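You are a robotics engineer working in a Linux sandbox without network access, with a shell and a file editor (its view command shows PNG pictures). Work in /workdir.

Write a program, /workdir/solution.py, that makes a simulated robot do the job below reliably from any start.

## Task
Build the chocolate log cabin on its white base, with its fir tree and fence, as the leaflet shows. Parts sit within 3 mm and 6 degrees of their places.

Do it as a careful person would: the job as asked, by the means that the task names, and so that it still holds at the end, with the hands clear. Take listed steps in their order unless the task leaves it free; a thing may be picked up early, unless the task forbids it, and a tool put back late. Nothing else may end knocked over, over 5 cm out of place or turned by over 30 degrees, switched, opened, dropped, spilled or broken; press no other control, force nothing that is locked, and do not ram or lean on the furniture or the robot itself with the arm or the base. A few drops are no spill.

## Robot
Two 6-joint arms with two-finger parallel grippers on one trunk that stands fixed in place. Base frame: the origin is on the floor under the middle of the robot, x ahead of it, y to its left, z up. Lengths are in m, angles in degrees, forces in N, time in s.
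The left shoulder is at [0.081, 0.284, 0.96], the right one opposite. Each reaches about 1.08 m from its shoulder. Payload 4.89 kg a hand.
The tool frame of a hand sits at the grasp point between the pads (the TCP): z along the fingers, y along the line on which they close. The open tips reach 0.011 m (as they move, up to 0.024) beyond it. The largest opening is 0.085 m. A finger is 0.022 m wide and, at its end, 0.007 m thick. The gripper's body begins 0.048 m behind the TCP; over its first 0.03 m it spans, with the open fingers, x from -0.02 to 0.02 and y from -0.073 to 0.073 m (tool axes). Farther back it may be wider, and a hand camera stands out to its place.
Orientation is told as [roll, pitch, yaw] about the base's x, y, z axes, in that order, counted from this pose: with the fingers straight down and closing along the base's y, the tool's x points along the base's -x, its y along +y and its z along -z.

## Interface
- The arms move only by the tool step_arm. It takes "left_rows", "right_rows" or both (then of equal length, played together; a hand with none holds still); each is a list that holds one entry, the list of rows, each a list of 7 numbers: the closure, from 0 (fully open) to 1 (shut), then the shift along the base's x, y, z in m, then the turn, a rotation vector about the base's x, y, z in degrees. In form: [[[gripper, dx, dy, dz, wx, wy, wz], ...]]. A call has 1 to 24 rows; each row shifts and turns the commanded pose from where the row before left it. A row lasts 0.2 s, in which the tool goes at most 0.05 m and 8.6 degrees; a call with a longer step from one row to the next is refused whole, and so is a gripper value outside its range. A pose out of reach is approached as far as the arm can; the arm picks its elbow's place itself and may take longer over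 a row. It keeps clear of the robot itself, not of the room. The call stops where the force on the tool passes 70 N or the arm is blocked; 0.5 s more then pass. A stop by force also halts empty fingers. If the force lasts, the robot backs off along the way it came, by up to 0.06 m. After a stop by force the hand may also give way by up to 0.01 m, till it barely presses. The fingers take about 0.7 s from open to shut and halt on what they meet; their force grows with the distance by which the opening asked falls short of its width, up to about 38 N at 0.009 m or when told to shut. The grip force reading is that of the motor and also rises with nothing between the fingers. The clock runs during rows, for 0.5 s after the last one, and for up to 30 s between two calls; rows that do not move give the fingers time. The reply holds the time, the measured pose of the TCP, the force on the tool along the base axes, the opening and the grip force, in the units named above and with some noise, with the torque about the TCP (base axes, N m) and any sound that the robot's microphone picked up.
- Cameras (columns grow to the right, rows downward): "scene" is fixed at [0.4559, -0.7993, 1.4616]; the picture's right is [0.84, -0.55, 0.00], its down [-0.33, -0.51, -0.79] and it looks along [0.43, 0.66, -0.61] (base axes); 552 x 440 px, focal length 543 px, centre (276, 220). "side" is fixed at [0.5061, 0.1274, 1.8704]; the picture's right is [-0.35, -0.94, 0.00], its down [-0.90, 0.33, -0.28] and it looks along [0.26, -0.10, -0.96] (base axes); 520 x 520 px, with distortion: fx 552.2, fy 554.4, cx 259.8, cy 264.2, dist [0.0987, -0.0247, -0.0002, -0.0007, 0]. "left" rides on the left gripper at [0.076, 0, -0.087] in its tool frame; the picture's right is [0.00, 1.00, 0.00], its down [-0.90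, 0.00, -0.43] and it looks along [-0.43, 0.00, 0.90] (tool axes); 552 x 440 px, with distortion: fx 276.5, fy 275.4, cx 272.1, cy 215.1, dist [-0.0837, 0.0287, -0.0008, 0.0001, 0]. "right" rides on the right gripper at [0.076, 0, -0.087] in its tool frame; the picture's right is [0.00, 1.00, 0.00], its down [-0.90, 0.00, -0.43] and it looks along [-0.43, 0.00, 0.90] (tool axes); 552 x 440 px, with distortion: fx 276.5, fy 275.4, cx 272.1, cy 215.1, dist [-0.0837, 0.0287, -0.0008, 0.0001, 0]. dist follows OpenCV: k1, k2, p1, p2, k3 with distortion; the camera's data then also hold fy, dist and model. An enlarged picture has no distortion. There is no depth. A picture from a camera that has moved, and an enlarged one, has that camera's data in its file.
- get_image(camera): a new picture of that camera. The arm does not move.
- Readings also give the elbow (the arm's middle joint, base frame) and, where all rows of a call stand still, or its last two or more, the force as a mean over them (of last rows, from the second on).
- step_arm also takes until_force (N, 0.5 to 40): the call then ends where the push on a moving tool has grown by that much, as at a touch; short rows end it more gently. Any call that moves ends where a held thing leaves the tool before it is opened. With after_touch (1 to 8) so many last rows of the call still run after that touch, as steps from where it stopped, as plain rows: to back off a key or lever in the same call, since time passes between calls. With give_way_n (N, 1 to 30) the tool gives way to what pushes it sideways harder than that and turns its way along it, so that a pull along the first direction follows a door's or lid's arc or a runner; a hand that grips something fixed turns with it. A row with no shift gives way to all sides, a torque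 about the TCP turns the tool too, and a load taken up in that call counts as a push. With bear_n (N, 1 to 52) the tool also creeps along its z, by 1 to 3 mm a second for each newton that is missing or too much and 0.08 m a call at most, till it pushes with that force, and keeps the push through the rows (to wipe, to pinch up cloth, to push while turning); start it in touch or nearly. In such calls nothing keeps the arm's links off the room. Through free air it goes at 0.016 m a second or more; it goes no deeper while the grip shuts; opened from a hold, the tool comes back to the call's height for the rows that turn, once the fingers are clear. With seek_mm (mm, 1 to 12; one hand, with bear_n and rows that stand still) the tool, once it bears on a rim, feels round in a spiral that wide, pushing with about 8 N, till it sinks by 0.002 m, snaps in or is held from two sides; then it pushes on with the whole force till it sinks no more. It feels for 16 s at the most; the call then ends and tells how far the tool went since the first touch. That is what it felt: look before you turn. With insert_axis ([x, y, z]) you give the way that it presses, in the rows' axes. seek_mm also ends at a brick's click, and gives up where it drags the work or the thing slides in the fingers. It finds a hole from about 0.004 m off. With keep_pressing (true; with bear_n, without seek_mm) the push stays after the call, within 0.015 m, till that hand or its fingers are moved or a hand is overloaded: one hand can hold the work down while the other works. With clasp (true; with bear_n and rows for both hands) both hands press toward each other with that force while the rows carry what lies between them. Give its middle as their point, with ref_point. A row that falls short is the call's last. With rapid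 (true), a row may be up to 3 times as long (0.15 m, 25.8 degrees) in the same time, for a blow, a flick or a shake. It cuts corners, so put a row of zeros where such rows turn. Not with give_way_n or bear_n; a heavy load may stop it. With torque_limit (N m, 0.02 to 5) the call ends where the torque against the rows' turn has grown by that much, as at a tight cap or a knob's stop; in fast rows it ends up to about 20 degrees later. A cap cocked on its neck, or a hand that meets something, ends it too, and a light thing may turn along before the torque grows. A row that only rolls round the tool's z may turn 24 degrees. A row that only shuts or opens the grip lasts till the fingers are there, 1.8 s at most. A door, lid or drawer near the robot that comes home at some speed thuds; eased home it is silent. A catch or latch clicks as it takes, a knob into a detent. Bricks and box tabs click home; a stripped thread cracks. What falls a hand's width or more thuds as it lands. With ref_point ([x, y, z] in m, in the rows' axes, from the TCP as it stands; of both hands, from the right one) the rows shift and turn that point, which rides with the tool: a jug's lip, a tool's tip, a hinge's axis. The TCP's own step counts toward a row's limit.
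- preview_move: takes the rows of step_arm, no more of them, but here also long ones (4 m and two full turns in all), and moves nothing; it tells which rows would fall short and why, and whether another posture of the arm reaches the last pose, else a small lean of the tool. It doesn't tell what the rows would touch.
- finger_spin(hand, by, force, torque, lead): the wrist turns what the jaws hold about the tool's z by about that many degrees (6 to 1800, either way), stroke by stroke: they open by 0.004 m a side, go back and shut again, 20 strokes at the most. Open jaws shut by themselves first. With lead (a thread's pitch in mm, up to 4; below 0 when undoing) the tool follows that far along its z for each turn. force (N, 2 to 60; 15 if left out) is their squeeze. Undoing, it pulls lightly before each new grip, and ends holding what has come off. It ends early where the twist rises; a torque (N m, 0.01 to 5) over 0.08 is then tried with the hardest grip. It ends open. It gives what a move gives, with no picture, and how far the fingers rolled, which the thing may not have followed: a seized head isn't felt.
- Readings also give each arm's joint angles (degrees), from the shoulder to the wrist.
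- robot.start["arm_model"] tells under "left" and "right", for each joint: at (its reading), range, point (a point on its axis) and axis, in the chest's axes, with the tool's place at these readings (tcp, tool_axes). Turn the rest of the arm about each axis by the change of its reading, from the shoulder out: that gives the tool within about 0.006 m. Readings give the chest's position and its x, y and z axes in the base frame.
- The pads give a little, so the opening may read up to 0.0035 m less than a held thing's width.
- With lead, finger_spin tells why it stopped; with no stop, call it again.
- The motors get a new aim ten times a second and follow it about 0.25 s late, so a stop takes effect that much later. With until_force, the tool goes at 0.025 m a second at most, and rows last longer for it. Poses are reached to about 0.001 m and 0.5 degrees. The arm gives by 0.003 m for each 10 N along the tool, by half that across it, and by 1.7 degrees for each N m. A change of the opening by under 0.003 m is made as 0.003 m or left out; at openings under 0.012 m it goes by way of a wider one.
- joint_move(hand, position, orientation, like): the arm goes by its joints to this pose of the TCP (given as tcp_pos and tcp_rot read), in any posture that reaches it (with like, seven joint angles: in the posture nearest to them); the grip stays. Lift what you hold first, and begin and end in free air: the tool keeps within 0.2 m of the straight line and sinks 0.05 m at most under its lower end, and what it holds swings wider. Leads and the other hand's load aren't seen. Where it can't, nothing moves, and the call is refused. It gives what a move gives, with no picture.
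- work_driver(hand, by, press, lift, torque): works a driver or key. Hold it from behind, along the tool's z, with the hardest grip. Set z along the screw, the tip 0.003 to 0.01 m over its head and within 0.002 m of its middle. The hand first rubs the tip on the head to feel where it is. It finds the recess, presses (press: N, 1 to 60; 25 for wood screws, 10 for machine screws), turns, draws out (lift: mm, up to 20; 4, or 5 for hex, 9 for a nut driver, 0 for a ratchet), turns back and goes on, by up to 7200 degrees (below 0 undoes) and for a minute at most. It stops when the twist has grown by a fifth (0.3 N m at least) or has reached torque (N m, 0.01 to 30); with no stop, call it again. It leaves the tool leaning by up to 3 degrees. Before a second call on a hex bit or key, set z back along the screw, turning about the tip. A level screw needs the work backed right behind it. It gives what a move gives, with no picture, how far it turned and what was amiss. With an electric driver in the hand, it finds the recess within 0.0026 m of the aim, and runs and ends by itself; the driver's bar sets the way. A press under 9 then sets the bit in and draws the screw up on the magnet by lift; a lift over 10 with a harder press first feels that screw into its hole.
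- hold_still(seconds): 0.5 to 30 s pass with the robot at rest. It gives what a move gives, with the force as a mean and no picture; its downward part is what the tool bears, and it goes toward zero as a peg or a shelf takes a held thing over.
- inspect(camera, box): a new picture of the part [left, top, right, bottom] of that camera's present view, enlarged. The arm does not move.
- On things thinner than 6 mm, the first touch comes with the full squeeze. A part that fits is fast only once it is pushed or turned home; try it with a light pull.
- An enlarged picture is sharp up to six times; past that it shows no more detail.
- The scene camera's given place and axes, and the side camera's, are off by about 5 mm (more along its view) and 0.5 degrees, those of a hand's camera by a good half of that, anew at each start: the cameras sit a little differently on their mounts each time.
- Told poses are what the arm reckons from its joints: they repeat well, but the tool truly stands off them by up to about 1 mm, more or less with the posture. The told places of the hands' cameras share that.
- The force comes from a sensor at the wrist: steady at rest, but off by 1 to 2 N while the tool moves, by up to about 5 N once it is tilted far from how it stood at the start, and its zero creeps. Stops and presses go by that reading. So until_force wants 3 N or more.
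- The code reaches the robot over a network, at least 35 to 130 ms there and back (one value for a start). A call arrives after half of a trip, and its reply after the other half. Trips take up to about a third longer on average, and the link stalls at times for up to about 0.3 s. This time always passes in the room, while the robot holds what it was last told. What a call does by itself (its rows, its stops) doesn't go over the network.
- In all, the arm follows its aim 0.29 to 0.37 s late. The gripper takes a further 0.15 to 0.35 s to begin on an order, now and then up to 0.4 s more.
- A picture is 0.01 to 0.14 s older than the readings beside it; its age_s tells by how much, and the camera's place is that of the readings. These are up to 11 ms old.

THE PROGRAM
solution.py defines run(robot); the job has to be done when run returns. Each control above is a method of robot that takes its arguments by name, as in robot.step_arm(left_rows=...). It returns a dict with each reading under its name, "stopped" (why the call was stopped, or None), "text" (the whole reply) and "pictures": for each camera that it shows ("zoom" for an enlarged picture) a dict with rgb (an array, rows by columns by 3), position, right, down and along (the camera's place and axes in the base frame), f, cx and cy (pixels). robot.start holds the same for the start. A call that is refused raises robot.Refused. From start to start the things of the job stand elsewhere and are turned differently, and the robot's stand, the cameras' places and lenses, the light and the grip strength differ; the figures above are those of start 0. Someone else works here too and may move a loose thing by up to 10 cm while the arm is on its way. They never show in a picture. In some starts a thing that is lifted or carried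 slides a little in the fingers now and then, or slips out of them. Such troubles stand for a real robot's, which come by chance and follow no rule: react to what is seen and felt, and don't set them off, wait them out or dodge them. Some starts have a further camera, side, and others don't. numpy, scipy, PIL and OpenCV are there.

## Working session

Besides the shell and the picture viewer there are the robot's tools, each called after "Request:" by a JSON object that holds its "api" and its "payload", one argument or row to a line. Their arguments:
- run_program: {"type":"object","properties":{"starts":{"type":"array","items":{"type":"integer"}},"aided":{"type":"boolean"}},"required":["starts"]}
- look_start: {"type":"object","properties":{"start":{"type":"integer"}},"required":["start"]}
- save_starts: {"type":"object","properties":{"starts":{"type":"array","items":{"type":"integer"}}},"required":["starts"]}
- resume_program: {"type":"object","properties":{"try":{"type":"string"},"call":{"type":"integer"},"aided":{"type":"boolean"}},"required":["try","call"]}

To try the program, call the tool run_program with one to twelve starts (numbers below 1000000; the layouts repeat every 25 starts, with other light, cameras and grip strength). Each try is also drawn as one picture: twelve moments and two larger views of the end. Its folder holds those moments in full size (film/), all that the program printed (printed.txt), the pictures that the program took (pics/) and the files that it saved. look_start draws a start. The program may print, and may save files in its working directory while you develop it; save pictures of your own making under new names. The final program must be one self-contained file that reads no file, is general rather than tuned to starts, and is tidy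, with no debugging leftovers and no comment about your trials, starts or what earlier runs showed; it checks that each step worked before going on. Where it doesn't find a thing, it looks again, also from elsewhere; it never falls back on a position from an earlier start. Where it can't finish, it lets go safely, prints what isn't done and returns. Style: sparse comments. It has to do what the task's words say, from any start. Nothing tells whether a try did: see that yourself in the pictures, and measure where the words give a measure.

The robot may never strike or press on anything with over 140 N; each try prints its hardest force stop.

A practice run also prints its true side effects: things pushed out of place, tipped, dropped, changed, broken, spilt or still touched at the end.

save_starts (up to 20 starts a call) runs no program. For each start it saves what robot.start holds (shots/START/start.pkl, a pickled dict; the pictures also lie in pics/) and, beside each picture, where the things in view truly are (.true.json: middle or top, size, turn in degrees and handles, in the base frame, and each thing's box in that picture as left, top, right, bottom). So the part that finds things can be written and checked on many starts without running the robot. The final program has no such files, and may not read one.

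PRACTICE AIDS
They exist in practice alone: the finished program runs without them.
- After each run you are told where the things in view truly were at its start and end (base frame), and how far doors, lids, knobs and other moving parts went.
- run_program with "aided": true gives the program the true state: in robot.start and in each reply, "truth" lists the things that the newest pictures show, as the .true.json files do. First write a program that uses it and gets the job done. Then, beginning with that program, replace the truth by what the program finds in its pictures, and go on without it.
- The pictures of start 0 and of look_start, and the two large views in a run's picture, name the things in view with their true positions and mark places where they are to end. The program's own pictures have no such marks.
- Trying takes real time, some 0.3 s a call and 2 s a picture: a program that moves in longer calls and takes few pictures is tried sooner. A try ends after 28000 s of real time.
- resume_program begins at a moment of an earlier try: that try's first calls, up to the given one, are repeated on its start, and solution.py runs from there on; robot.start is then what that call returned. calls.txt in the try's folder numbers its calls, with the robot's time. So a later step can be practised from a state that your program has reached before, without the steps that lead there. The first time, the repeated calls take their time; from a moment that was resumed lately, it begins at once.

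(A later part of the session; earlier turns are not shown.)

```bash
cd /workdir && cat src/f_plan.py
```

```text
# ---------------------------------------------------------------- grasps and moves

PAD_WIDTH, PAD_LENGTH = 22.0, 37.0
PICK_GAP, RELEASE_GAP, SQUEEZE = 12.0, 8.0, 7.0
LEAST_ROOM, GOOD_ROOM = 1.3 * MM, 4 * MM
HOVER, BACK_OFF = 0.06, 0.08
SKEWS = -55, -44, -33, -22, -11, 11, 22, 33, 44, 55


class Grasps:
    """Every way to pinch a kind of part: the TCP's pose on it, the width, the spot pinched and a cost."""

    def __init__(self, kind):
        found = []
        ticks = np.arange(-round(kind.radius / MM) - 8, kind.radius / MM + 8)
        for axes, width, on_corners in kind.grips:
            origin = shift(*kind.middle) @ axes
            sheet = dots(ticks, ticks, 0)[:, [0, 2, 1]]
            inside = [kind.distance(apply(origin @ at(y=side * y), sheet)) < 0.01 * MM
                      for y in (width / 2 - (2.5 if on_corners else 0.3), width / 2 + 0.7) for side in (-1, 1)]
            face, bulge = sheet[inside[0] & inside[1]], sheet[inside[2] | inside[3]]
            for pitch in range(0, 360, 9):
                tool = turn("y", pitch) @ DOWN
                tips, spots, costs = self.patches(face @ tool[:3, ::2] / MM, bulge @ tool[:3, ::2] / MM, kind.radius / MM / 15)
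                spots = apply(origin @ tool, np.insert(spots, 1, 0, axis=1) * MM)
                costs = costs + (np.linalg.norm((spots - kind.centre)[:, :2], axis=1) / (12 * MM)) ** 2 + 10 * on_corners
                for spin in (0, 180):
                    poses = np.tile(origin @ tool @ turn("z", spin), (len(tips), 1, 1))
                    poses[:, :3, 3] = apply(origin @ tool, np.insert(tips - [0, tip_reach(width)], 1, 0, axis=1) * MM)
                    found.append((poses, np.full(len(tips), float(width)), spots, costs, np.full(len(tips), len(found))))
        self.poses, self.widths, self.spots, self.costs, self.ways = map(np.concatenate, zip(*found))

    @staticmethod
    def patches(face, bulge, step):
        """Places of the pad's tip on a face (mm, across and along the finger), the patches' middles and costs."""
        across, along = np.arange(-15, 16) * step, np.arange(face[:, 1].min(), face[:, 1].max() + 16, 1.25)

        def covered(points, margin, weights=1.0):
            wide = abs(points[:, 0] - across[:, None]) < PAD_WIDTH / 2 + margin
            long = abs(along[:, None] - PAD_LENGTH / 2 - points[:, 1]) < PAD_LENGTH / 2 + margin
            return ((wide * weights) @ long.T).ravel()

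        area = covered(face, 0) + 1e-9
        tips = np.array(list(itertools.product(across, along)))
        spots = np.column_stack([covered(face, 0, w) / area for w in face.T])
        spread = np.sqrt(np.maximum(covered(face, 0, (face ** 2).sum(1)) / area - (spots ** 2).sum(1), 1e-3))
        aside, depth = abs(tips - spots).T
        costs = 40 / spread + 300 / area + 12 / (1 + np.clip(np.minimum(PAD_WIDTH / 2 - aside, depth), 0, None))
        keep = (area > 15) & (depth < 16) & (covered(bulge, 2) == 0)
        return tips[keep], spots[keep], costs[keep]


grasps_of = functools.cache(Grasps)


@dataclasses.dataclass
class Move:
    """One carry: a part, the grasp on it and where it goes.

    `skew` is how far the shutting fingers turn it, `early` how far above its goal they let go.
    With `then`, the goal is in the air, where the other hand takes the part over for that carry.
    """
    arm: Kinematics
    part: Thing
    grasp: int
    skew: float
    goal: np.ndarray
    cost: float
    early: float = 0.0
    then: "Move" = None


def pick_opening(width, skew):
    return min((width + 36 * abs(np.sin(skew * DEG))) / np.cos(skew * DEG) + PICK_GAP, FULL_OPENING)


class Holds:
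    """The grasps by which an arm can take a part from a pose, or leave it there."""

    def __init__(self, scene, arm, part, pose, taking, skew=0, early=0.0, among=None):
        self.scene, self.arm, self.part, self.taking, self.skew, self.early = scene, arm, part, taking, skew, early
        self.pose = raised(pose, early)
        self.grasps = grasps_of(part.kind)
        which = np.flatnonzero(self.grasps.poses[:, :3, 2] @ pose[2, :3] < -0.55) if among is None else among
        self.costs = np.full(len(self.grasps.costs), np.inf)
        floor = Thing(part.kind, pose).bottom
        lift = TRUNK * MM if taking else part.kind.entry - early
        self.costs[which] = (strain(arm, self.tools(which), lift, self.grasps.widths[which], floor)
                             + abs(skew) / 2 + early / (1.5 * MM))
        self.crowding = functools.cache(self.crowding)

    def tools(self, which):
        tools, spots = self.pose @ self.grasps.poses[which], apply(self.pose, self.grasps.spots[which])
        tools[..., :3, 3] -= spots
        tools = turn("z", self.skew) @ tools
        tools[..., :3, 3] += spots
        return tools

    def crowding(self, k):
        """A cost for how near the hand comes to things on its way down and up; infinite if it is too near."""
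        scene, arm, kind, T, width = self.scene, self.arm, self.part.kind, self.tools(k), self.grasps.widths[k]
        opening = pick_opening(width, self.skew) if self.taking else width + RELEASE_GAP
        itself, others = Thing(kind, self.pose), scene.things(self.part)
        spot = apply(self.pose, self.grasps.spots[k])

        def distances():
            yield scene.room(arm, T, opening, GOOD_ROOM, self.part, [itself])
            yield scene.room(arm, T, width, GOOD_ROOM, self.part)
            for share in np.linspace(0, 1, abs(self.skew) // 8 + 1)[1:]:
                yield Thing(kind, swivel(self.pose, spot, share * self.skew)).clearance(others, GOOD_ROOM)
            for height in 0.012, 0.025, 0.045, 0.07, 0.1:
                above = arm.drawn_in(raised(T, height))
                yield scene.room(arm, above, opening, GOOD_ROOM, self.part, [itself])
                if gap(above, raised(T, height))[0] > MM / 2:
                    yield Thing(kind, above @ inv(self.grasps.poses[k])).clearance(others, GOOD_ROOM)

        room = GOOD_ROOM
        for distance in distances():
            room = min(room, distance)
            if room < LEAST_ROOM:
                return np.inf
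        return 0.6 * ((GOOD_ROOM - room) / MM) ** 2

    def sifted(self, costs, also=()):
        """The grasps by rising cost, less those that plainly put a finger into something."""
        order, middle = ranked(costs), apply(self.pose, self.part.kind.middle)
        near = [t for t in self.scene.things(self.part) if np.linalg.norm(t.middle - middle) < t.kind.radius + 0.08]
        for first in range(0, len(order), 500):
            which = order[first:first + 500]
            tools = self.tools(which)
            points = np.array([finger_points(width) for width in self.grasps.widths[which]])
            for kind, pose in [*also, *near]:
                local = inv(pose) @ tools
                local = points @ local[:, :3, :3].transpose(0, 2, 1) + local[:, None, :3, 3]
                hits = ((local > kind.low - MM) & (local < kind.high + MM)).all(2)
                hits[hits] = kind.distance(local[hits]) < MM
                which, tools, points = (column[~hits.any(1)] for column in (which, tools, points))
            yield from which

    def assorted(self):
        """The best grasp that has room for each way of turning the hand, and their costs."""
        costs, chosen = self.costs + self.grasps.costs, []
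        for way in np.unique(self.grasps.ways[costs < np.inf]):
            tried = itertools.islice(self.sifted(np.where(self.grasps.ways == way, costs, np.inf)), 150)
            chosen += itertools.islice((k for k in tried if self.crowding(k) < np.inf), 1)
        return [(costs[k] + self.crowding(k), k) for k in chosen]


@functools.cache
def finger_points(width):
    a, t = width / 2 + RELEASE_GAP / 2, tip_reach(width)
    half = (box((-11, -4, 4, 11), [width / 2], [t]) + box((-11, 11), [a + 7], (t, t - 12, t - 24))
            + box((-14, 0, 14), [a + 31], [t - 44]) + box((-14, 14), [a + 7], [t - 38]))
    return np.vstack([half, np.multiply(half, [1, -1, 1])]) * MM


def strain(arm, tools, lift, widths, floor):
    """A cost for poses of the TCP: infinite where the arm can't lift a part from there or a finger passes below it."""
    spare = np.minimum(arm.spare_reach(tools), arm.spare_reach(raised(tools, lift + 8 * MM))) / MM
    sideways, rolled, down = np.moveaxis(tools[..., 2, :3], -1, 0)
    sag = 4 + (PAD_WIDTH / 2 - 4) * abs(sideways) + ((widths + PICK_GAP) / 2 + 7) * abs(rolled) - (tip_reach(widths) - 4) * down
    tilt = np.arccos(np.clip(-down, -1, 1)) / DEG
    cost = (tilt / 25) ** 2 + 40 * abs(rolled) + 12 / np.maximum(spare, 1)
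    return np.where((spare > 3) & (tilt < 57) & (tools[..., 2, 3] - sag * MM > floor + LEAST_ROOM), cost, np.inf)


def ranked(costs):
    finite = np.flatnonzero(costs < np.inf)
    return finite[np.argsort(costs[finite])]


def best_move(takes, leaves):
    """The cheapest carry from one of the first holds to one of the second, or None."""
    best, bound = None, np.inf
    pairs = [(t.grasps.costs + t.costs + l.costs, t, l) for t in takes for l in leaves if t.arm is l.arm]
    for costs, take, leave in sorted(pairs, key=lambda pair: pair[0].min()):
        for k in itertools.islice(leave.sifted(np.where(costs < bound, costs, np.inf)), 2500):
            if costs[k] > bound - 0.3:
                break
            cost = costs[k] + leave.crowding(k)
            if cost < bound and cost + take.crowding(k) < bound:
                bound = cost + take.crowding(k)
                best = Move(take.arm, take.part, k, take.skew, raised(leave.pose, -leave.early), bound, leave.early)
    return best


def bare_spots(scene, part):
    """Spots of the table where a part could wait, with costs."""
    spots = np.array(box(*(np.arange(*ends, 0.025) for ends in zip(*WORK_AREA)), [scene.table]))
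    room = np.min([kind.distance(apply(inv(T), spots + 5 * MM * UP)) for kind, T in scene.things(part)], axis=0)
    room = np.minimum(room, scene.inland(spots) + 0.01)
    return spots[room > 0.028], 0.25 / np.minimum(room[room > 0.028], 0.09)


def slots(scene, kind):
    """The part's pose in the rack, if it has one."""
    return [scene.fixtures[RACK].pose @ IN_RACK[kind]] if kind in IN_RACK and RACK in scene.fixtures else []


def steady_rests(part):
    """The ways a part may be left on the table: as it lies, or upright unless it needs the rack for that."""
    kind = part.kind
    return [rest for rest in kind.rests if (lean(rest) > 80 or kind not in IN_RACK)
            and max(rest[2, 2], abs(rest[2, :3] @ part.pose[2, :3])) > 0.97]


def best_detour(scene, firsts, seconds):
    """The carry by one of the first grasps to the resting place that best suits one of the second ones.

    Both are lists of (cost, holds, grasp).
    """
    part = firsts[0][1].part
    kind, grasps = part.kind, grasps_of(part.kind)
    spots, costs = bare_spots(scene, part)
    symmetries = kind.symmetries if lean(part.pose) > 10 or part.pose[2, 2] < 0 else kind.symmetries[:1]
    turns = [turn("z", yaw) @ rest @ S for rest in steady_rests(part) for S in symmetries for yaw in range(0, 360, 20)]
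    propped = [T @ S for T in slots(scene, kind) for S in kind.symmetries]
    poses = np.array(propped + [shift(*spot) @ T for spot in spots for T in turns]).reshape(-1, 4, 4)
    costs = np.r_[np.full(len(propped), 3), np.repeat(costs, len(turns))] + 11 * (1 - abs(poses[:, 2, 2]))
    legs = [np.array([cost + strain(holds.arm, poses @ grasps.poses[k], TRUNK * MM, grasps.widths[k], scene.table)
                      for cost, holds, k in options]) for options in (firsts, seconds)]
    costs += legs[0].min(0) / 2 + legs[1].min(0)
    for n in ranked(costs)[:3000]:
        waiting = Thing(kind, poses[n])
        others = scene.things(part, scene.fixtures[RACK]) if n < len(propped) else scene.things(part)
        if waiting.clearance(others, 0.02) < 0.016 or scene.inland(waiting.bounds(0)).min() < -0.01:
            continue
        found = [next(((holds, k) for _, holds, k in (options[j] for j in ranked(leg[:, n])[:4])
                       if Holds(scene, holds.arm, part, poses[n], True, among=[k]).crowding(k) < np.inf), None)
                 for options, leg in zip((firsts, seconds), legs)]
        if all(found):
            return Move(found[0][0].arm, part, found[0][1], found[0][0].skew, poses[n], costs[n])
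    return None


def options(holds, count):
    """The cheapest grasps of the holds, no two alike."""
    best = {}
    for option in sorted(((cost, h, k) for h in holds for cost, k in h.assorted()), key=lambda option: option[0]):
        _, h, k = option
        best.setdefault((h.arm, h.part, h.grasps.ways[k]), option)
    return list(best.values())[:count]


def leaving(scene, arms, part, goals, glide=0.0):
    return [Holds(scene, arm, part, goal @ S, False, early=early)
            for arm in arms for goal in goals for S in part.kind.symmetries for early in {0, glide / 2, glide}]


def carry_toward(scene, arms, parts, leaves, detour_cost=99):
    """The first of one or two carries that bring one of the parts to where it is to be left, or None."""
    takes = [Holds(scene, arm, part, part.pose, True) for arm in arms for part in parts]
    direct = best_move(takes, leaves)
    if direct and direct.cost < takes[0].grasps.costs.min() + detour_cost:
        return direct
    seconds = options(leaves, 30 if all(lean(part.pose) < 10 for part in parts) else 150)
    if not seconds or direct and direct.cost < seconds[0][0] + detour_cost:
        return direct
    takes += [Holds(scene, t.arm, t.part, t.pose, True, skew) for t in takes for skew in SKEWS
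              if t.part.clearance(scene.things(t.part), 3 * MM) > 2 * MM]
    firsts = options(sorted(takes, key=lambda t: (t.costs + t.grasps.costs).min())[:8], 30)
    for part in dict.fromkeys(take.part for _, take, _ in firsts):
        detour = best_detour(scene, [first for first in firsts if first[1].part is part], seconds)
        if detour:
            return detour
    return direct


def open_places(scene, kind, rest):
    """Roomy places between the arms where a part could rest this way."""
    spots, costs = bare_spots(scene, None)
    waiting = (Thing(kind, shift(*spots[n]) @ turn("z", yaw) @ rest)
               for n in ranked(costs + 8 * np.linalg.norm(spots - [0.6, 0, TABLE], axis=1))
               for yaw in np.arange(0, kind.period(rest), 45))
    places = (t.pose for t in waiting if t.clearance(scene.things(), 0.02) > 0.016 and t.clearance([scene.base], 1) > 0.055)
    return list(itertools.islice(places, round(kind.period(rest) / 45)))


def into_the_open(scene, arms, part, rest):
    return carry_toward(scene, arms, [part], leaving(scene, arms, part, open_places(scene, part.kind, rest)))


def stages(scene):
    """Points in the air between the arms, the lowest and the farthest from the table's edge first."""
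    points = np.array(box(np.arange(0.62, 0.87, 0.06), np.arange(-0.18, 0.25, 0.06), scene.table + np.array([0.14, 0.2, 0.26])))
    return points[ranked(points[:, 2] + 0.15 * abs(points[:, 1]) - 1.5 * np.minimum(scene.inland(points), 0.08))]


def meeting(scene, arms, kind, grasps):
    """A pose of a part in the air at which the arms, each from its own side, can both take their grasps on it."""
    turns = np.array([frame(R, -R @ kind.middle) for R in Rotation.random(4000, 0).as_matrix()])
    costs = sum((turns @ G)[:, :3, 2] @ [-0.2, -0.7 * arm.side, 0.7] for arm, G in zip(arms, grasps))
    turns = turns[ranked(costs)[:300]]
    for point in stages(scene):
        poses = shift(*point) @ turns
        stands = [(arm, poses @ G @ shift(z=-back)) for arm, G in zip(arms, grasps) for back in (0, BACK_OFF)]
        for n in np.flatnonzero(np.min([arm.spare_reach(T) for arm, T in stands], axis=0) > 0.02)[:8]:
            if (Thing(kind, poses[n]).clearance(scene.things(), 0.05) > 0.04
                    and all(scene.roomy(arm, T[n]) for arm, T in stands)):
                return poses[n]
    return None


def by_both_hands(scene, arms, part, leaves):
    """The carry by which one hand brings a part up to the other, which can leave it by one of the holds; or None."""
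    kind, grasps, pairs = part.kind, grasps_of(part.kind), []

    def hands(k, T=np.eye(4)):
        return [Thing(gripper_shape(round(opening))[0], T @ grasps.poses[k])
                for opening in (grasps.widths[k], pick_opening(grasps.widths[k], 0))]

    for cost, take, k in options([Holds(scene, arm, part, part.pose, True) for arm in arms], 24):
        apart = np.arccos(np.clip(grasps.poses[:, :3, 2] @ grasps.poses[k, :3, 2], -1, 1)) / DEG
        seconds = [(leave.costs + grasps.costs + ((apart - 95) / 15) ** 2, leave) for leave in leaves if leave.arm is not take.arm]
        for costs, leave in sorted(seconds, key=lambda second: second[0].min())[:4]:
            fitting = (j for j in itertools.islice(leave.sifted(costs, hands(k, leave.pose)), 150)
                       if all(hand.clearance(hands(k), 0.01) > GOOD_ROOM for hand in hands(j)) and leave.crowding(j) < np.inf)
            pairs += [(cost + costs[j] + leave.crowding(j), take, k, leave, j) for j in itertools.islice(fitting, 1)]
    for cost, take, k, leave, j in sorted(pairs, key=lambda pair: pair[0]):
        pose = meeting(scene, (take.arm, leave.arm), kind, grasps.poses[[k, j]])
        if pose is not None:
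            then = Move(leave.arm, part, j, 0, raised(leave.pose, -leave.early), cost, leave.early)
            return Move(take.arm, part, k, 0, pose, cost, then=then)
    return None


def plan(scene, arms, parts, place, detour_cost):
    """The next carry that brings one of the parts toward the place, if need be by righting it first; or None."""
    kind = parts[0].kind
    leaves = leaving(scene, arms, parts[0], [place], kind.glide)
    move = carry_toward(scene, arms, parts, leaves, detour_cost)
    for part in parts:
        if not move and (lean(part.pose) > 10 or part.pose[2, 2] < 0):
            upright = slots(scene, kind) if kind in IN_RACK else open_places(scene, kind, kind.rests[0])
            upright = leaving(scene, arms, part, upright)
            lying = max(kind.rests, key=lambda rest: max(rest[2, :3] @ S[:3, :3] @ part.pose[2, :3] for S in kind.symmetries))
            move = (carry_toward(scene, arms, [part], upright)
                    or by_both_hands(scene, arms, part, upright + leaves * (kind in IN_RACK))
                    or into_the_open(scene, arms, part, lying))
    return move


def showing(scene, arm, viewer):
    """A pose in which an arm holds its load before bare table, and two poses from which the other looks at it."""
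    found = []
    for point in stages(scene):
        T = shift(*point) @ DOWN
        load = Thing(arm.load.kind, T @ arm.load.pose)
        poses = [viewer.facing(shift(*point - 0.03 * UP) @ turn("z", yaw) @ turn("x", 55 * viewer.side), 0.34) for yaw in (-28, 28)]
        if load.clearance(scene.things(), 0.06) > 0.05 and scene.roomy(arm, T) and all(scene.roomy(viewer, V) for V in poses):
            clutter = 0
            for V in poses:
                eye = (V @ viewer.camera)[:3, 3]
                rays = np.vstack([load.bounds(0.015), apply(load.pose, load.kind.dark_points[::5])]) - eye
                behind = eye + rays * (scene.table - eye[2]) / rays[:, 2:]
                clutter += np.any([kind.hides(apply(inv(P), eye), apply(inv(P), behind)) for kind, P in scene.dark_things()], 0).mean()
            found.append((clutter + len(found) / 100, T, poses))
    return min(found, key=lambda entry: entry[0], default=(0, None, []))[1:]


def can_finish(scene, arms, way):
    """Whether, with the base shifted this way, each place is in reach of an arm that could bring its part there."""
    future = Scene()
    future.table, future.ground = scene.table, scene.ground
    future.fixtures = {**scene.fixtures, BASE: Thing(BASE, shift(*way) @ scene.base.pose)}
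    for step, (kind, _) in enumerate(STEPS):
        part = Thing(kind, future.place(step))
        bearers = [nearest_arm(arms, T[:3, 3]) for T in slots(scene, kind)] or arms
        leaves = (Holds(future, arm, part, part.pose @ S, False, early=kind.glide)
                  for arm in bearers for S in kind.symmetries)
        if not any(best_move([holds], [holds]) for holds in leaves):
            return False
        future.built[step] = part
    return True


def ways_nearer(scene, arms, fixture, lengths):
    """Shifts of a fixture toward the arm that works at the rack, each with the parts that would have to make way."""
    toward = nearest_arm(arms, scene.fixtures.get(RACK, fixture).middle).shoulder - fixture.middle
    others = [t for t in scene.things(fixture) if t.clearance([fixture], 0.01) > MM]
    for length, yaw in itertools.product(lengths, (0, -20, 20, -40, 40)):
        way = turn("z", heading(toward) + yaw)[:3, 0] * length
        stages = [Thing(fixture.kind, shift(*way * k / 4) @ fixture.pose) for k in range(1, 5)]
        blockers = [t for t in others if t.clearance(stages, 0.01) < 6 * MM]
        if all(t in scene.loose and t.kind not in IN_RACK for t in blockers):
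            yield way, blockers


def nearest_arm(arms, spot):
    return min(arms, key=lambda arm: np.linalg.norm(spot - arm.shoulder))
```

```bash
cd /workdir && cat src/g_build.py
```

```text
# ---------------------------------------------------------------- the job

TILES = {"right": [(0.72, -0.58), (0.97, -0.58), (0.97, -0.3), (0.97, -0.03), (0.72, -0.03), (0.72, -0.3)],
         "left": [(0.72, 0.5), (0.99, 0.5), (0.99, 0.24), (0.72, 0.24)]}
SLIDES = np.arange(-2, 38, 0.5) * MM
NUDGES = (0, 0), (0, 0), (0, 0), (1, 1), (-1, -1), (1, -1), (-1, 1)
MOST_TRIES = 14


class GiveUp(Exception):
    pass


class Setback(Exception):
    """Things aren't as believed around the spot that this carries."""


class Builder:
    def __init__(self, robot):
        self.arms = [Arm(robot, name) for name in HANDS]
        self.scene = Scene()
        self.fallen, self.dragged = set(), set()

    # moving about

    def other(self, arm):
        return self.arms[arm is self.arms[0]]

    def travel(self, arm, goal):
        other = self.other(arm)
        return (other.parked or self.go(other, other.home)) and self.go(arm, goal)

    def go(self, arm, goal):
        other = self.other(arm)
        also = [] if other.parked else other.body(other.pose, other.opening) + ([other.held] if other.load else [])
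        for _ in range(2):
            way = self.scene.route(arm, goal, also, 0.016, arm.sag) or self.scene.route(arm, goal, also, 2 * MM)
            if way and self.carry(arm, way):
                return True
            trace("  NOT ARRIVED", bool(way), twist(inv(goal) @ arm.pose) / UNITS, arm.force)
            self.lift(arm, 0.02)
        return False

    def carry(self, arm, poses, **options):
        """Follows the poses and makes sure that what the hand held is still in it."""
        arrived = arm.follow(poses, **options)
        if arm.load and not arm.keeps_hold():
            trace("  SLIPPED", arm.held.middle / MM, arm.opening, arm.grip_force)
            self.lose_track(arm)
        return arrived

    def lose_track(self, arm):
        lost, arm.load = arm.held, None
        self.fallen.add(lost.kind)
        raise Setback(lost.middle)

    def lift(self, arm, height):
        self.carry(arm, arm.column(arm.aim, max(height, 0))[1:], pace=0.008 if arm.load else 0.015)

    # looking

    def sweep(self):
        views = []
        for arm in self.arms:
            for x, y in TILES[arm.name]:
                slant = turn("y", -18 * (x > 0.9)) @ turn("x", -15 * arm.side * (abs(y) > 0.4))
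                points = np.array(box(span(x, 0.38), span(y, 0.42), [TABLE]))
                views += [(arm, view) for view in self.look(arm, [arm.facing(shift(x, y, TABLE) @ slant, 0.42)], points)]
        return views

    def look(self, arm, poses, points):
        views = []
        for T in poses:
            if self.travel(arm, T):
                if arm.closure and not arm.load:
                    arm.open_to(FULL_OPENING)
                views.append(arm.picture(points))
        return views

    def look_around(self, points, distance, count, arm=None):
        arm = arm or nearest_arm(self.arms, points.mean(0))
        return self.look(arm, self.scene.viewpoints(arm, points.mean(0), distance, count), points)

    def calibrate(self, arm):
        base = self.scene.base
        base_views, finger_views = self.look_around(base.bounds(0.015), 0.29, 7, arm), []
        if not self.travel(arm, arm.facing(shift(0.8, arm.shoulder[1], TABLE), 0.36)):
            return False
        for opening in 85, 42:
            arm.open_to(opening)
            view = arm.picture(Thing(pad_shape(opening), arm.pose).bounds(5 * MM))
            view.blockers = []
            finger_views.append((view, arm.pose, arm.opening))
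        pose = arm.calibrate(base_views, base.pose, finger_views)
        if pose is not None:
            base.pose, self.scene.table = pose, pose[2, 3]
        return pose is not None

    def survey(self):
        scene, waiting = self.scene, self.arms[::-1]
        for _ in range(4):
            seen = self.sweep()
            views = [view for _, view in seen]
            for shape in BASE, LEAFLET:
                scene.find_fixture(shape, views)
            while BASE in scene.fixtures and waiting and self.calibrate(waiting[0]):
                waiting.pop(0)
            if not waiting:
                for arm, view in seen:
                    view.pose = view.told @ arm.mount
                for shape in LEAFLET, RACK:
                    scene.find_fixture(shape, views)
                scene.find_parts(views)
                scene.note_ground()
                return
        raise GiveUp("the base was not found")

    def review(self, spot):
        """Looks at the surroundings of a spot, and over the whole table if a part is still missing."""
        for arm in self.arms:
            if arm.aim[2, 3] < TABLE + 0.2:
                self.lift(arm, 0.04)
        low, high = spot[:2] - 0.15, spot[:2] + 0.15
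        views = self.look_around(np.array(box(*zip(low, high), [TABLE + 0.04])), 0.32, 5)
        self.scene.revise(views, (low - 0.03, high + 0.03), self.fallen)
        if self.scene.missing():
            self.search()

    def search(self):
        trace("SEARCH", [kind.name for kind in self.scene.missing()])
        self.scene.revise([view for _, view in self.sweep()], WORK_AREA, self.fallen)
        self.fallen |= set(self.scene.missing())

    def study(self, part):
        """Settles from close by which way a part lies."""
        views = self.look_around(part.bounds(0.02), 0.27, 3)
        slack = TUMBLED if part.kind in self.fallen else LYING
        found = [self.scene.judge(views, part.kind, T, slack, 4 * MM, part)
                 for T in (part.pose, *part.kind.doubles(part.pose))]
        merit, seen = max(found, key=lambda entry: entry[0])
        trace("  study", part.kind.name, np.array([f[0] * 100 for f in found]), seen.middle / MM, seen.pose[2, :3])
        if merit < 0.45:
            self.scene.loose.remove(part)
            raise Setback(part.middle)
        part.pose, part.doubtful = seen.pose, False

    # taking and leaving

    def refit(self, arm, part, reach):
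        merit, seen = self.scene.judge([arm.picture(part.bounds(0.015))], *part, reach=reach, but=part)
        trace("  refit", merit, twist(inv(part.pose) @ seen.pose) / UNITS)
        if merit > 0.38:
            part.pose = seen.pose
        return merit > 0.38

    def grip(self, move, sighted=True):
        """Shuts the fingers on the part of a move; returns its pose in the hand."""
        arm, part, grasps = move.arm, move.part, grasps_of(move.part.kind)
        grasp, width = grasps.poses[move.grasp], grasps.widths[move.grasp]

        def tool():
            return swivel(part.pose @ grasp, apply(part.pose, grasps.spots[move.grasp]), move.skew)

        if not self.travel(arm, arm.column(tool(), HOVER)[-1]):
            raise Setback(part.middle)
        arm.open_to(pick_opening(width, move.skew))
        if sighted and not self.refit(arm, part, 6 * MM):
            self.scene.loose.remove(part)
            raise Setback(part.middle)
        arm.follow(arm.column(tool(), HOVER)[::-1], pace=0.02, until_force=5)
        trace("  down", twist(inv(tool()) @ arm.pose) / UNITS, arm.force)
        if gap(arm.pose, tool())[0] > 3 * MM:
            raise Setback(part.middle)
        if sighted:
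            self.refit(arm, part, 3 * MM)
        arm.settle(tool(), 0.6 * MM)
        arm.open_to(width - SQUEEZE)
        off = twist(inv(grasp) @ inv(part.pose) @ arm.pose) * [1, 0, 1, 0, 1, 0] * (move.skew == 0)
        trace("  shut", arm.opening - width, arm.grip_force, arm.force, off / UNITS)
        if not arm.pinches(width):
            arm.open_to(pick_opening(width, move.skew))
            raise Setback(part.middle)
        return inv(grasp @ motion(off))

    def take(self, move):
        arm = move.arm
        arm.load = Thing(move.part.kind, self.grip(move))
        arm.load_width = arm.opening
        self.scene.loose.remove(move.part)
        self.lift(arm, 0.025)

    def sight_load(self, arm):
        """Notes how far the held part has slid down; False if the hand's camera shows that it has moved otherwise."""
        (kind, T), view = arm.held, arm.picture(arm.held.bounds(0.012), bare=True)
        scores = np.array([height_match(view, kind, raised(T, -slide)) for slide in SLIDES])
        slide = SLIDES[scores.argmax()]
        trace("  load", slide / MM, scores.max(), scores[abs(SLIDES - slide) > 3 * MM].max(), arm.opening)
        if abs(slide) < 1.2 * MM:
            return scores.max() > 0.25
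        if scores.max() < max(0.4, scores[abs(SLIDES - slide) > 3 * MM].max() + 0.12) or slide > 9 * MM:
            return False
        arm.load.pose = inv(arm.pose) @ raised(T, -slide)
        return True

    def measure_load(self, arm):
        """Shows the held part to the other hand's camera to find how it sits in the fingers; False if that fails."""
        viewer, views = self.other(arm), []
        stage, poses = showing(self.scene, arm, viewer)
        for T in poses if poses and self.travel(arm, stage) else []:
            if self.go(viewer, T):
                view = viewer.picture(apply(arm.pose, box((-0.07, 0.07), [0], (-0.02, 0.1))))
                knuckles = Thing(Shape([box((-15, 15), span(0, arm.opening + 20), (-40, 0))]), arm.pose)
                pads = Fit([view], pad_shape(arm.opening), arm.pose, (1.5, 0.5, 1.5, 0.1, 0.1, 0.1), 3 * MM, [arm.held, knuckles])
                trace("  pads", pads.score, pads.count, twist(inv(arm.pose) @ pads.pose)[:3] / MM)
                if pads.score > 0.25:
                    view.pose = arm.pose @ inv(pads.pose) @ view.pose
                view.blockers.append(arm.hand)
                views.append(view)
        tips = arm.pose @ at(z=17)
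        guesses = [tips @ turn("y", pitch) @ at(z=down) @ inv(tips) @ arm.held.pose
                   for pitch in range(-150, 151, 15) for down in range(0, 36, 7)]
        fit = best_fit(views, arm.load.kind, guesses, (6, 0.2, 6, 1, 10, 1), 7 * MM, about=tips)
        trace("  MEASURE", fit.score, fit.count, twist(inv(tips) @ fit.pose @ inv(arm.held.pose) @ tips) / UNITS)
        if fit.score > 0.22:
            arm.load.pose = inv(arm.pose) @ fit.pose
        return fit.score > 0.22

    def hand_over(self, move):
        """Passes the held part to the other hand; False if the first one still has it."""
        giver, taker, grasps = move.arm, move.then.arm, grasps_of(move.part.kind)
        grasp, width = grasps.poses[move.then.grasp], grasps.widths[move.then.grasp]
        known = self.sight_load(giver) or self.measure_load(giver)
        if not (known and self.travel(giver, move.goal @ inv(giver.load.pose)) and self.sight_load(giver)):
            return False
        tool = giver.held.pose @ grasp
        taker.open_to(pick_opening(width, 0))
        if not self.go(taker, tool @ shift(z=-BACK_OFF)):
            return False
        if taker.follow([tool], pace=0.02, until_force=5):
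            taker.open_to(width - SQUEEZE)
        trace("  HANDOVER", twist(inv(tool) @ taker.pose) / UNITS, taker.opening - width, taker.force)
        if taker.pinches(width):
            taker.load, taker.load_width = Thing(move.part.kind, inv(grasp)), taker.opening
            giver.load = None
        free = giver if taker.load else taker
        free.open_to(pick_opening(giver.opening if taker.load else width, 0))
        free.follow([free.aim @ shift(z=-BACK_OFF)], pace=0.01)
        return free is giver

    def lower(self, arm, goal, early):
        """Lowers the held part onto its goal; returns how far above that it came to rest."""
        tool, free = goal @ inv(arm.load.pose), arm.force[2]
        trace("  above", twist(inv(goal) @ arm.held.pose) / UNITS, arm.force)
        self.carry(arm, [raised(tool, early or -2.5 * MM)], pace=0.003, until_force=4 + 2 * (arm.load.kind in IN_RACK))
        trace("  touch", twist(inv(goal) @ arm.held.pose) / UNITS, arm.force)
        height = arm.pose[2, 3] - tool[2, 3]
        if arm.force[2] - free > 3:
            arm.follow([raised(arm.pose, 0.8 * MM)])
        return height

    def let_go(self, arm):
        arm.open_to(arm.opening + RELEASE_GAP)
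        arm.load = None
        self.lift(arm, HOVER)

    def deliver(self, move):
        """Leaves the held part at the goal of a move; False, and still holding it, if it wouldn't go there."""
        arm, scene, kind = move.arm, self.scene, move.part.kind
        step = next((s for s in scene.steps_left() if STEPS[s][0] is kind and kind.miss(move.goal, scene.place(s))[0] < MM), None)
        touched = [t for t in scene.fixtures.values() if Thing(kind, move.goal).clearance([t], 0.01) < 3 * MM]
        fixture = next(iter(touched), None) if step is None else scene.base
        local, entry = inv(fixture.pose) @ move.goal if fixture else None, TRUNK * MM if step is None else kind.entry

        def goal():
            return fixture.pose @ local if fixture else move.goal

        def above(height):
            return arm.drawn_in(raised(goal() @ inv(arm.load.pose), entry + height))

        def feasible():
            tool = raised(goal() @ inv(arm.load.pose), move.early)
            return arm.spare_reach(tool) > 0 and scene.room(arm, tool, arm.opening + RELEASE_GAP, MM) > -MM

        def approach():
            return feasible() and self.travel(arm, above(0.015 + arm.sag))

        measured = False
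        for attempt, nudge in enumerate(NUDGES):
            if not (attempt or approach()):
                return False
            if (not self.sight_load(arm) or attempt == 2) and not measured:
                measured = self.measure_load(arm)
                if not (measured and approach()):
                    return False
                self.sight_load(arm)
            if fixture and not scene.refit_fixture(fixture, [arm.picture(fixture.bounds(5 * MM))]):
                scene.find_fixture(fixture.kind, self.look_around(fixture.bounds(0.1), 0.42, 3, arm))
                if not approach():
                    return False
                continue
            if (feasible() and arm.settle(at(*nudge) @ above(2 * MM))
                    and self.lower(arm, at(*nudge) @ goal(), move.early) < (kind.glide + 2 * MM if fixture else 6 * MM)):
                self.let_go(arm)
                if step is None:
                    scene.loose.append(Thing(kind, goal(), lean(goal()) > 10))
                else:
                    self.check_seat(arm, step)
                return True
            self.lift(arm, above(0.02)[2, 3] - arm.aim[2, 3])
        return False

    def check_seat(self, arm, step):
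        scene = self.scene
        part = scene.built[step] = Thing(STEPS[step][0], scene.place(step))
        views = [arm.picture(part.bounds(0.012)), arm.picture(scene.base.bounds(5 * MM))]
        if not (scene.refit_fixture(scene.base, views) and scene.sits(views[:1], step, part)):
            raise Setback(part.middle)

    def put_aside(self, move):
        arm, poses = move.arm, grasps_of(move.part.kind).poses
        grasp = np.argmin((((arm.load.pose @ poses - np.eye(4)) * [1, 1, 1, 50]) ** 2).sum((1, 2)))
        holds = Holds(self.scene, arm, move.part, move.part.pose, False, among=[grasp])
        aside = best_detour(self.scene, *[[(0, holds, grasp)]] * 2)
        if not (aside and self.deliver(aside)):
            self.lay_down(arm)

    def lay_down(self, arm):
        """Leaves the held part on bare table, however it hangs in the fingers."""
        spots, costs = bare_spots(self.scene, None)
        poses = (shift(*spots[n] + 0.17 * UP) @ DOWN
                 for n in ranked(costs + 8 * np.linalg.norm(spots - [0.75, 0, TABLE], axis=1)))
        any(self.travel(arm, T) for T in itertools.islice((T for T in poses if self.scene.roomy(arm, T)), 3))
        trace("  LAY DOWN", arm.pose[:3, 3] / MM)
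        self.carry(arm, [raised(arm.aim, self.scene.table + 0.028 - arm.aim[2, 3])], pace=0.005, until_force=4)
        self.fallen.add(arm.load.kind)
        self.let_go(arm)
        raise Setback(arm.pose[:3, 3])

    def transfer(self, move):
        trace("MOVE", move.part.kind.name, move.arm.name, move.cost, move.skew, move.early / MM, move.part.middle / MM, "to", move.goal[:3, 3] / MM, move.goal[2, :3], lean(move.goal @ grasps_of(move.part.kind).poses[move.grasp]), grasps_of(move.part.kind).widths[move.grasp])
        self.take(move)
        if move.then and not self.hand_over(move):
            self.lay_down(move.arm)
        move = move.then or move
        if not self.deliver(move):
            self.put_aside(move)
            raise Setback(move.goal[:3, 3])

    # bringing things into reach

    def slide(self, fixture, handle, ways):
        """Drags a fixture one of the ways, or first takes a part out of that way; False if neither can be done."""
        scene = self.scene
        way, blockers = next(iter(ways), (None, None))
        if way is None:
            return False
        if blockers:
            move = into_the_open(scene, self.arms, blockers[0], blockers[0].kind.rests[0])
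            if move:
                self.transfer(move)
            return bool(move)
        around = Scene()
        around.loose = scene.things(fixture)
        holds = [Holds(around, arm, handle, handle.pose, True) for arm in self.arms]
        move = best_move(holds, holds)
        if not move:
            return False
        self.grip(move, sighted=handle in scene.loose)
        move.arm.follow([shift(*way) @ move.arm.aim], pace=0.004, until_force=30)
        trace("DRAGGED", way / MM, move.arm.force)
        self.dragged.add(fixture)
        move.arm.follow([move.arm.pose])
        self.let_go(move.arm)
        self.review(fixture.middle)
        return True

    def draw_base_nearer(self):
        scene, doubt = self.scene, np.array([4 * MM, 0, 0])
        if len(scene.built) > 2 or can_finish(scene, self.arms, doubt):
            return False
        sill = Thing(SHORT_LOG, scene.base.pose @ at(CABIN[0] + HALF_LONG, CABIN[1], SLAB, 90) @ SHORT_LOG.rests[0])
        ways = ways_nearer(scene, self.arms, scene.base, (0.025, 0.035, 0.045, 0.07, 0.1))
        return self.slide(scene.base, sill, (way for way in ways if can_finish(scene, self.arms, way[0] + 2 * doubt)))

    def draw_rack_nearer(self):
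        rack = self.scene.fixtures.get(RACK)
        if not rack or rack in self.dragged:
            return False
        fences = [part for part in self.scene.loose if part.kind is FENCE and part.clearance([rack], MM) < 0]
        ways = sorted(ways_nearer(self.scene, self.arms, rack, (0.042, 0.032, 0.022)), key=lambda way: len(way[1]))
        return bool(fences) and self.slide(rack, fences[0], ways)

    # the whole

    def advance(self, step, tries):
        scene, kind = self.scene, STEPS[step][0]
        if self.draw_base_nearer():
            return
        parts = [part for part in scene.loose if part.kind is kind]
        if not parts:
            if tries > 4:
                raise GiveUp("no %s was found" % kind.name)
            raise Setback(scene.base.middle)
        in_the_way = [part for part in parts if part.clearance([scene.base, *scene.built.values()], 0.01) < 3 * MM]
        for part in parts:
            if part.doubtful:
                self.study(part)
        move = (in_the_way and plan(scene, self.arms, in_the_way, scene.place(step), 11 * tries)
                or plan(scene, self.arms, parts, scene.place(step), 11 * tries))
        if move:
            self.transfer(move)
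        elif not (kind in IN_RACK and self.draw_rack_nearer()):
            raise GiveUp("no arm can bring the %s to its place" % kind.name)

    def build(self):
        scene, tries = self.scene, collections.Counter()
        self.survey()
        while scene.steps_left():
            step = scene.steps_left()[0]
            tries[step] += 1
            if tries[step] > MOST_TRIES:
                raise GiveUp("the %s would not go to its place" % STEPS[step][0].name)
            try:
                self.advance(step, tries[step])
            except Setback as setback:
                trace("SETBACK", setback.args[0] / MM)
                self.review(*setback.args)
            if not scene.steps_left():
                self.review(scene.base.middle)

    def withdraw(self):
        for arm in sorted(self.arms, key=lambda arm: arm.load is None):
            if arm.load:
                with contextlib.suppress(Setback):
                    self.lay_down(arm)
            self.go(arm, arm.home)


def run(robot):
    builder = Builder(robot)
    try:
        builder.build()
    except (GiveUp, robot.Refused) as reason:
        left = collections.Counter(STEPS[step][0].name for step in builder.scene.steps_left())
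        print("Not finished: %s. Not in place: %s." % (reason, ", ".join("%d x %s" % item[::-1] for item in left.items())))
    builder.withdraw()
```

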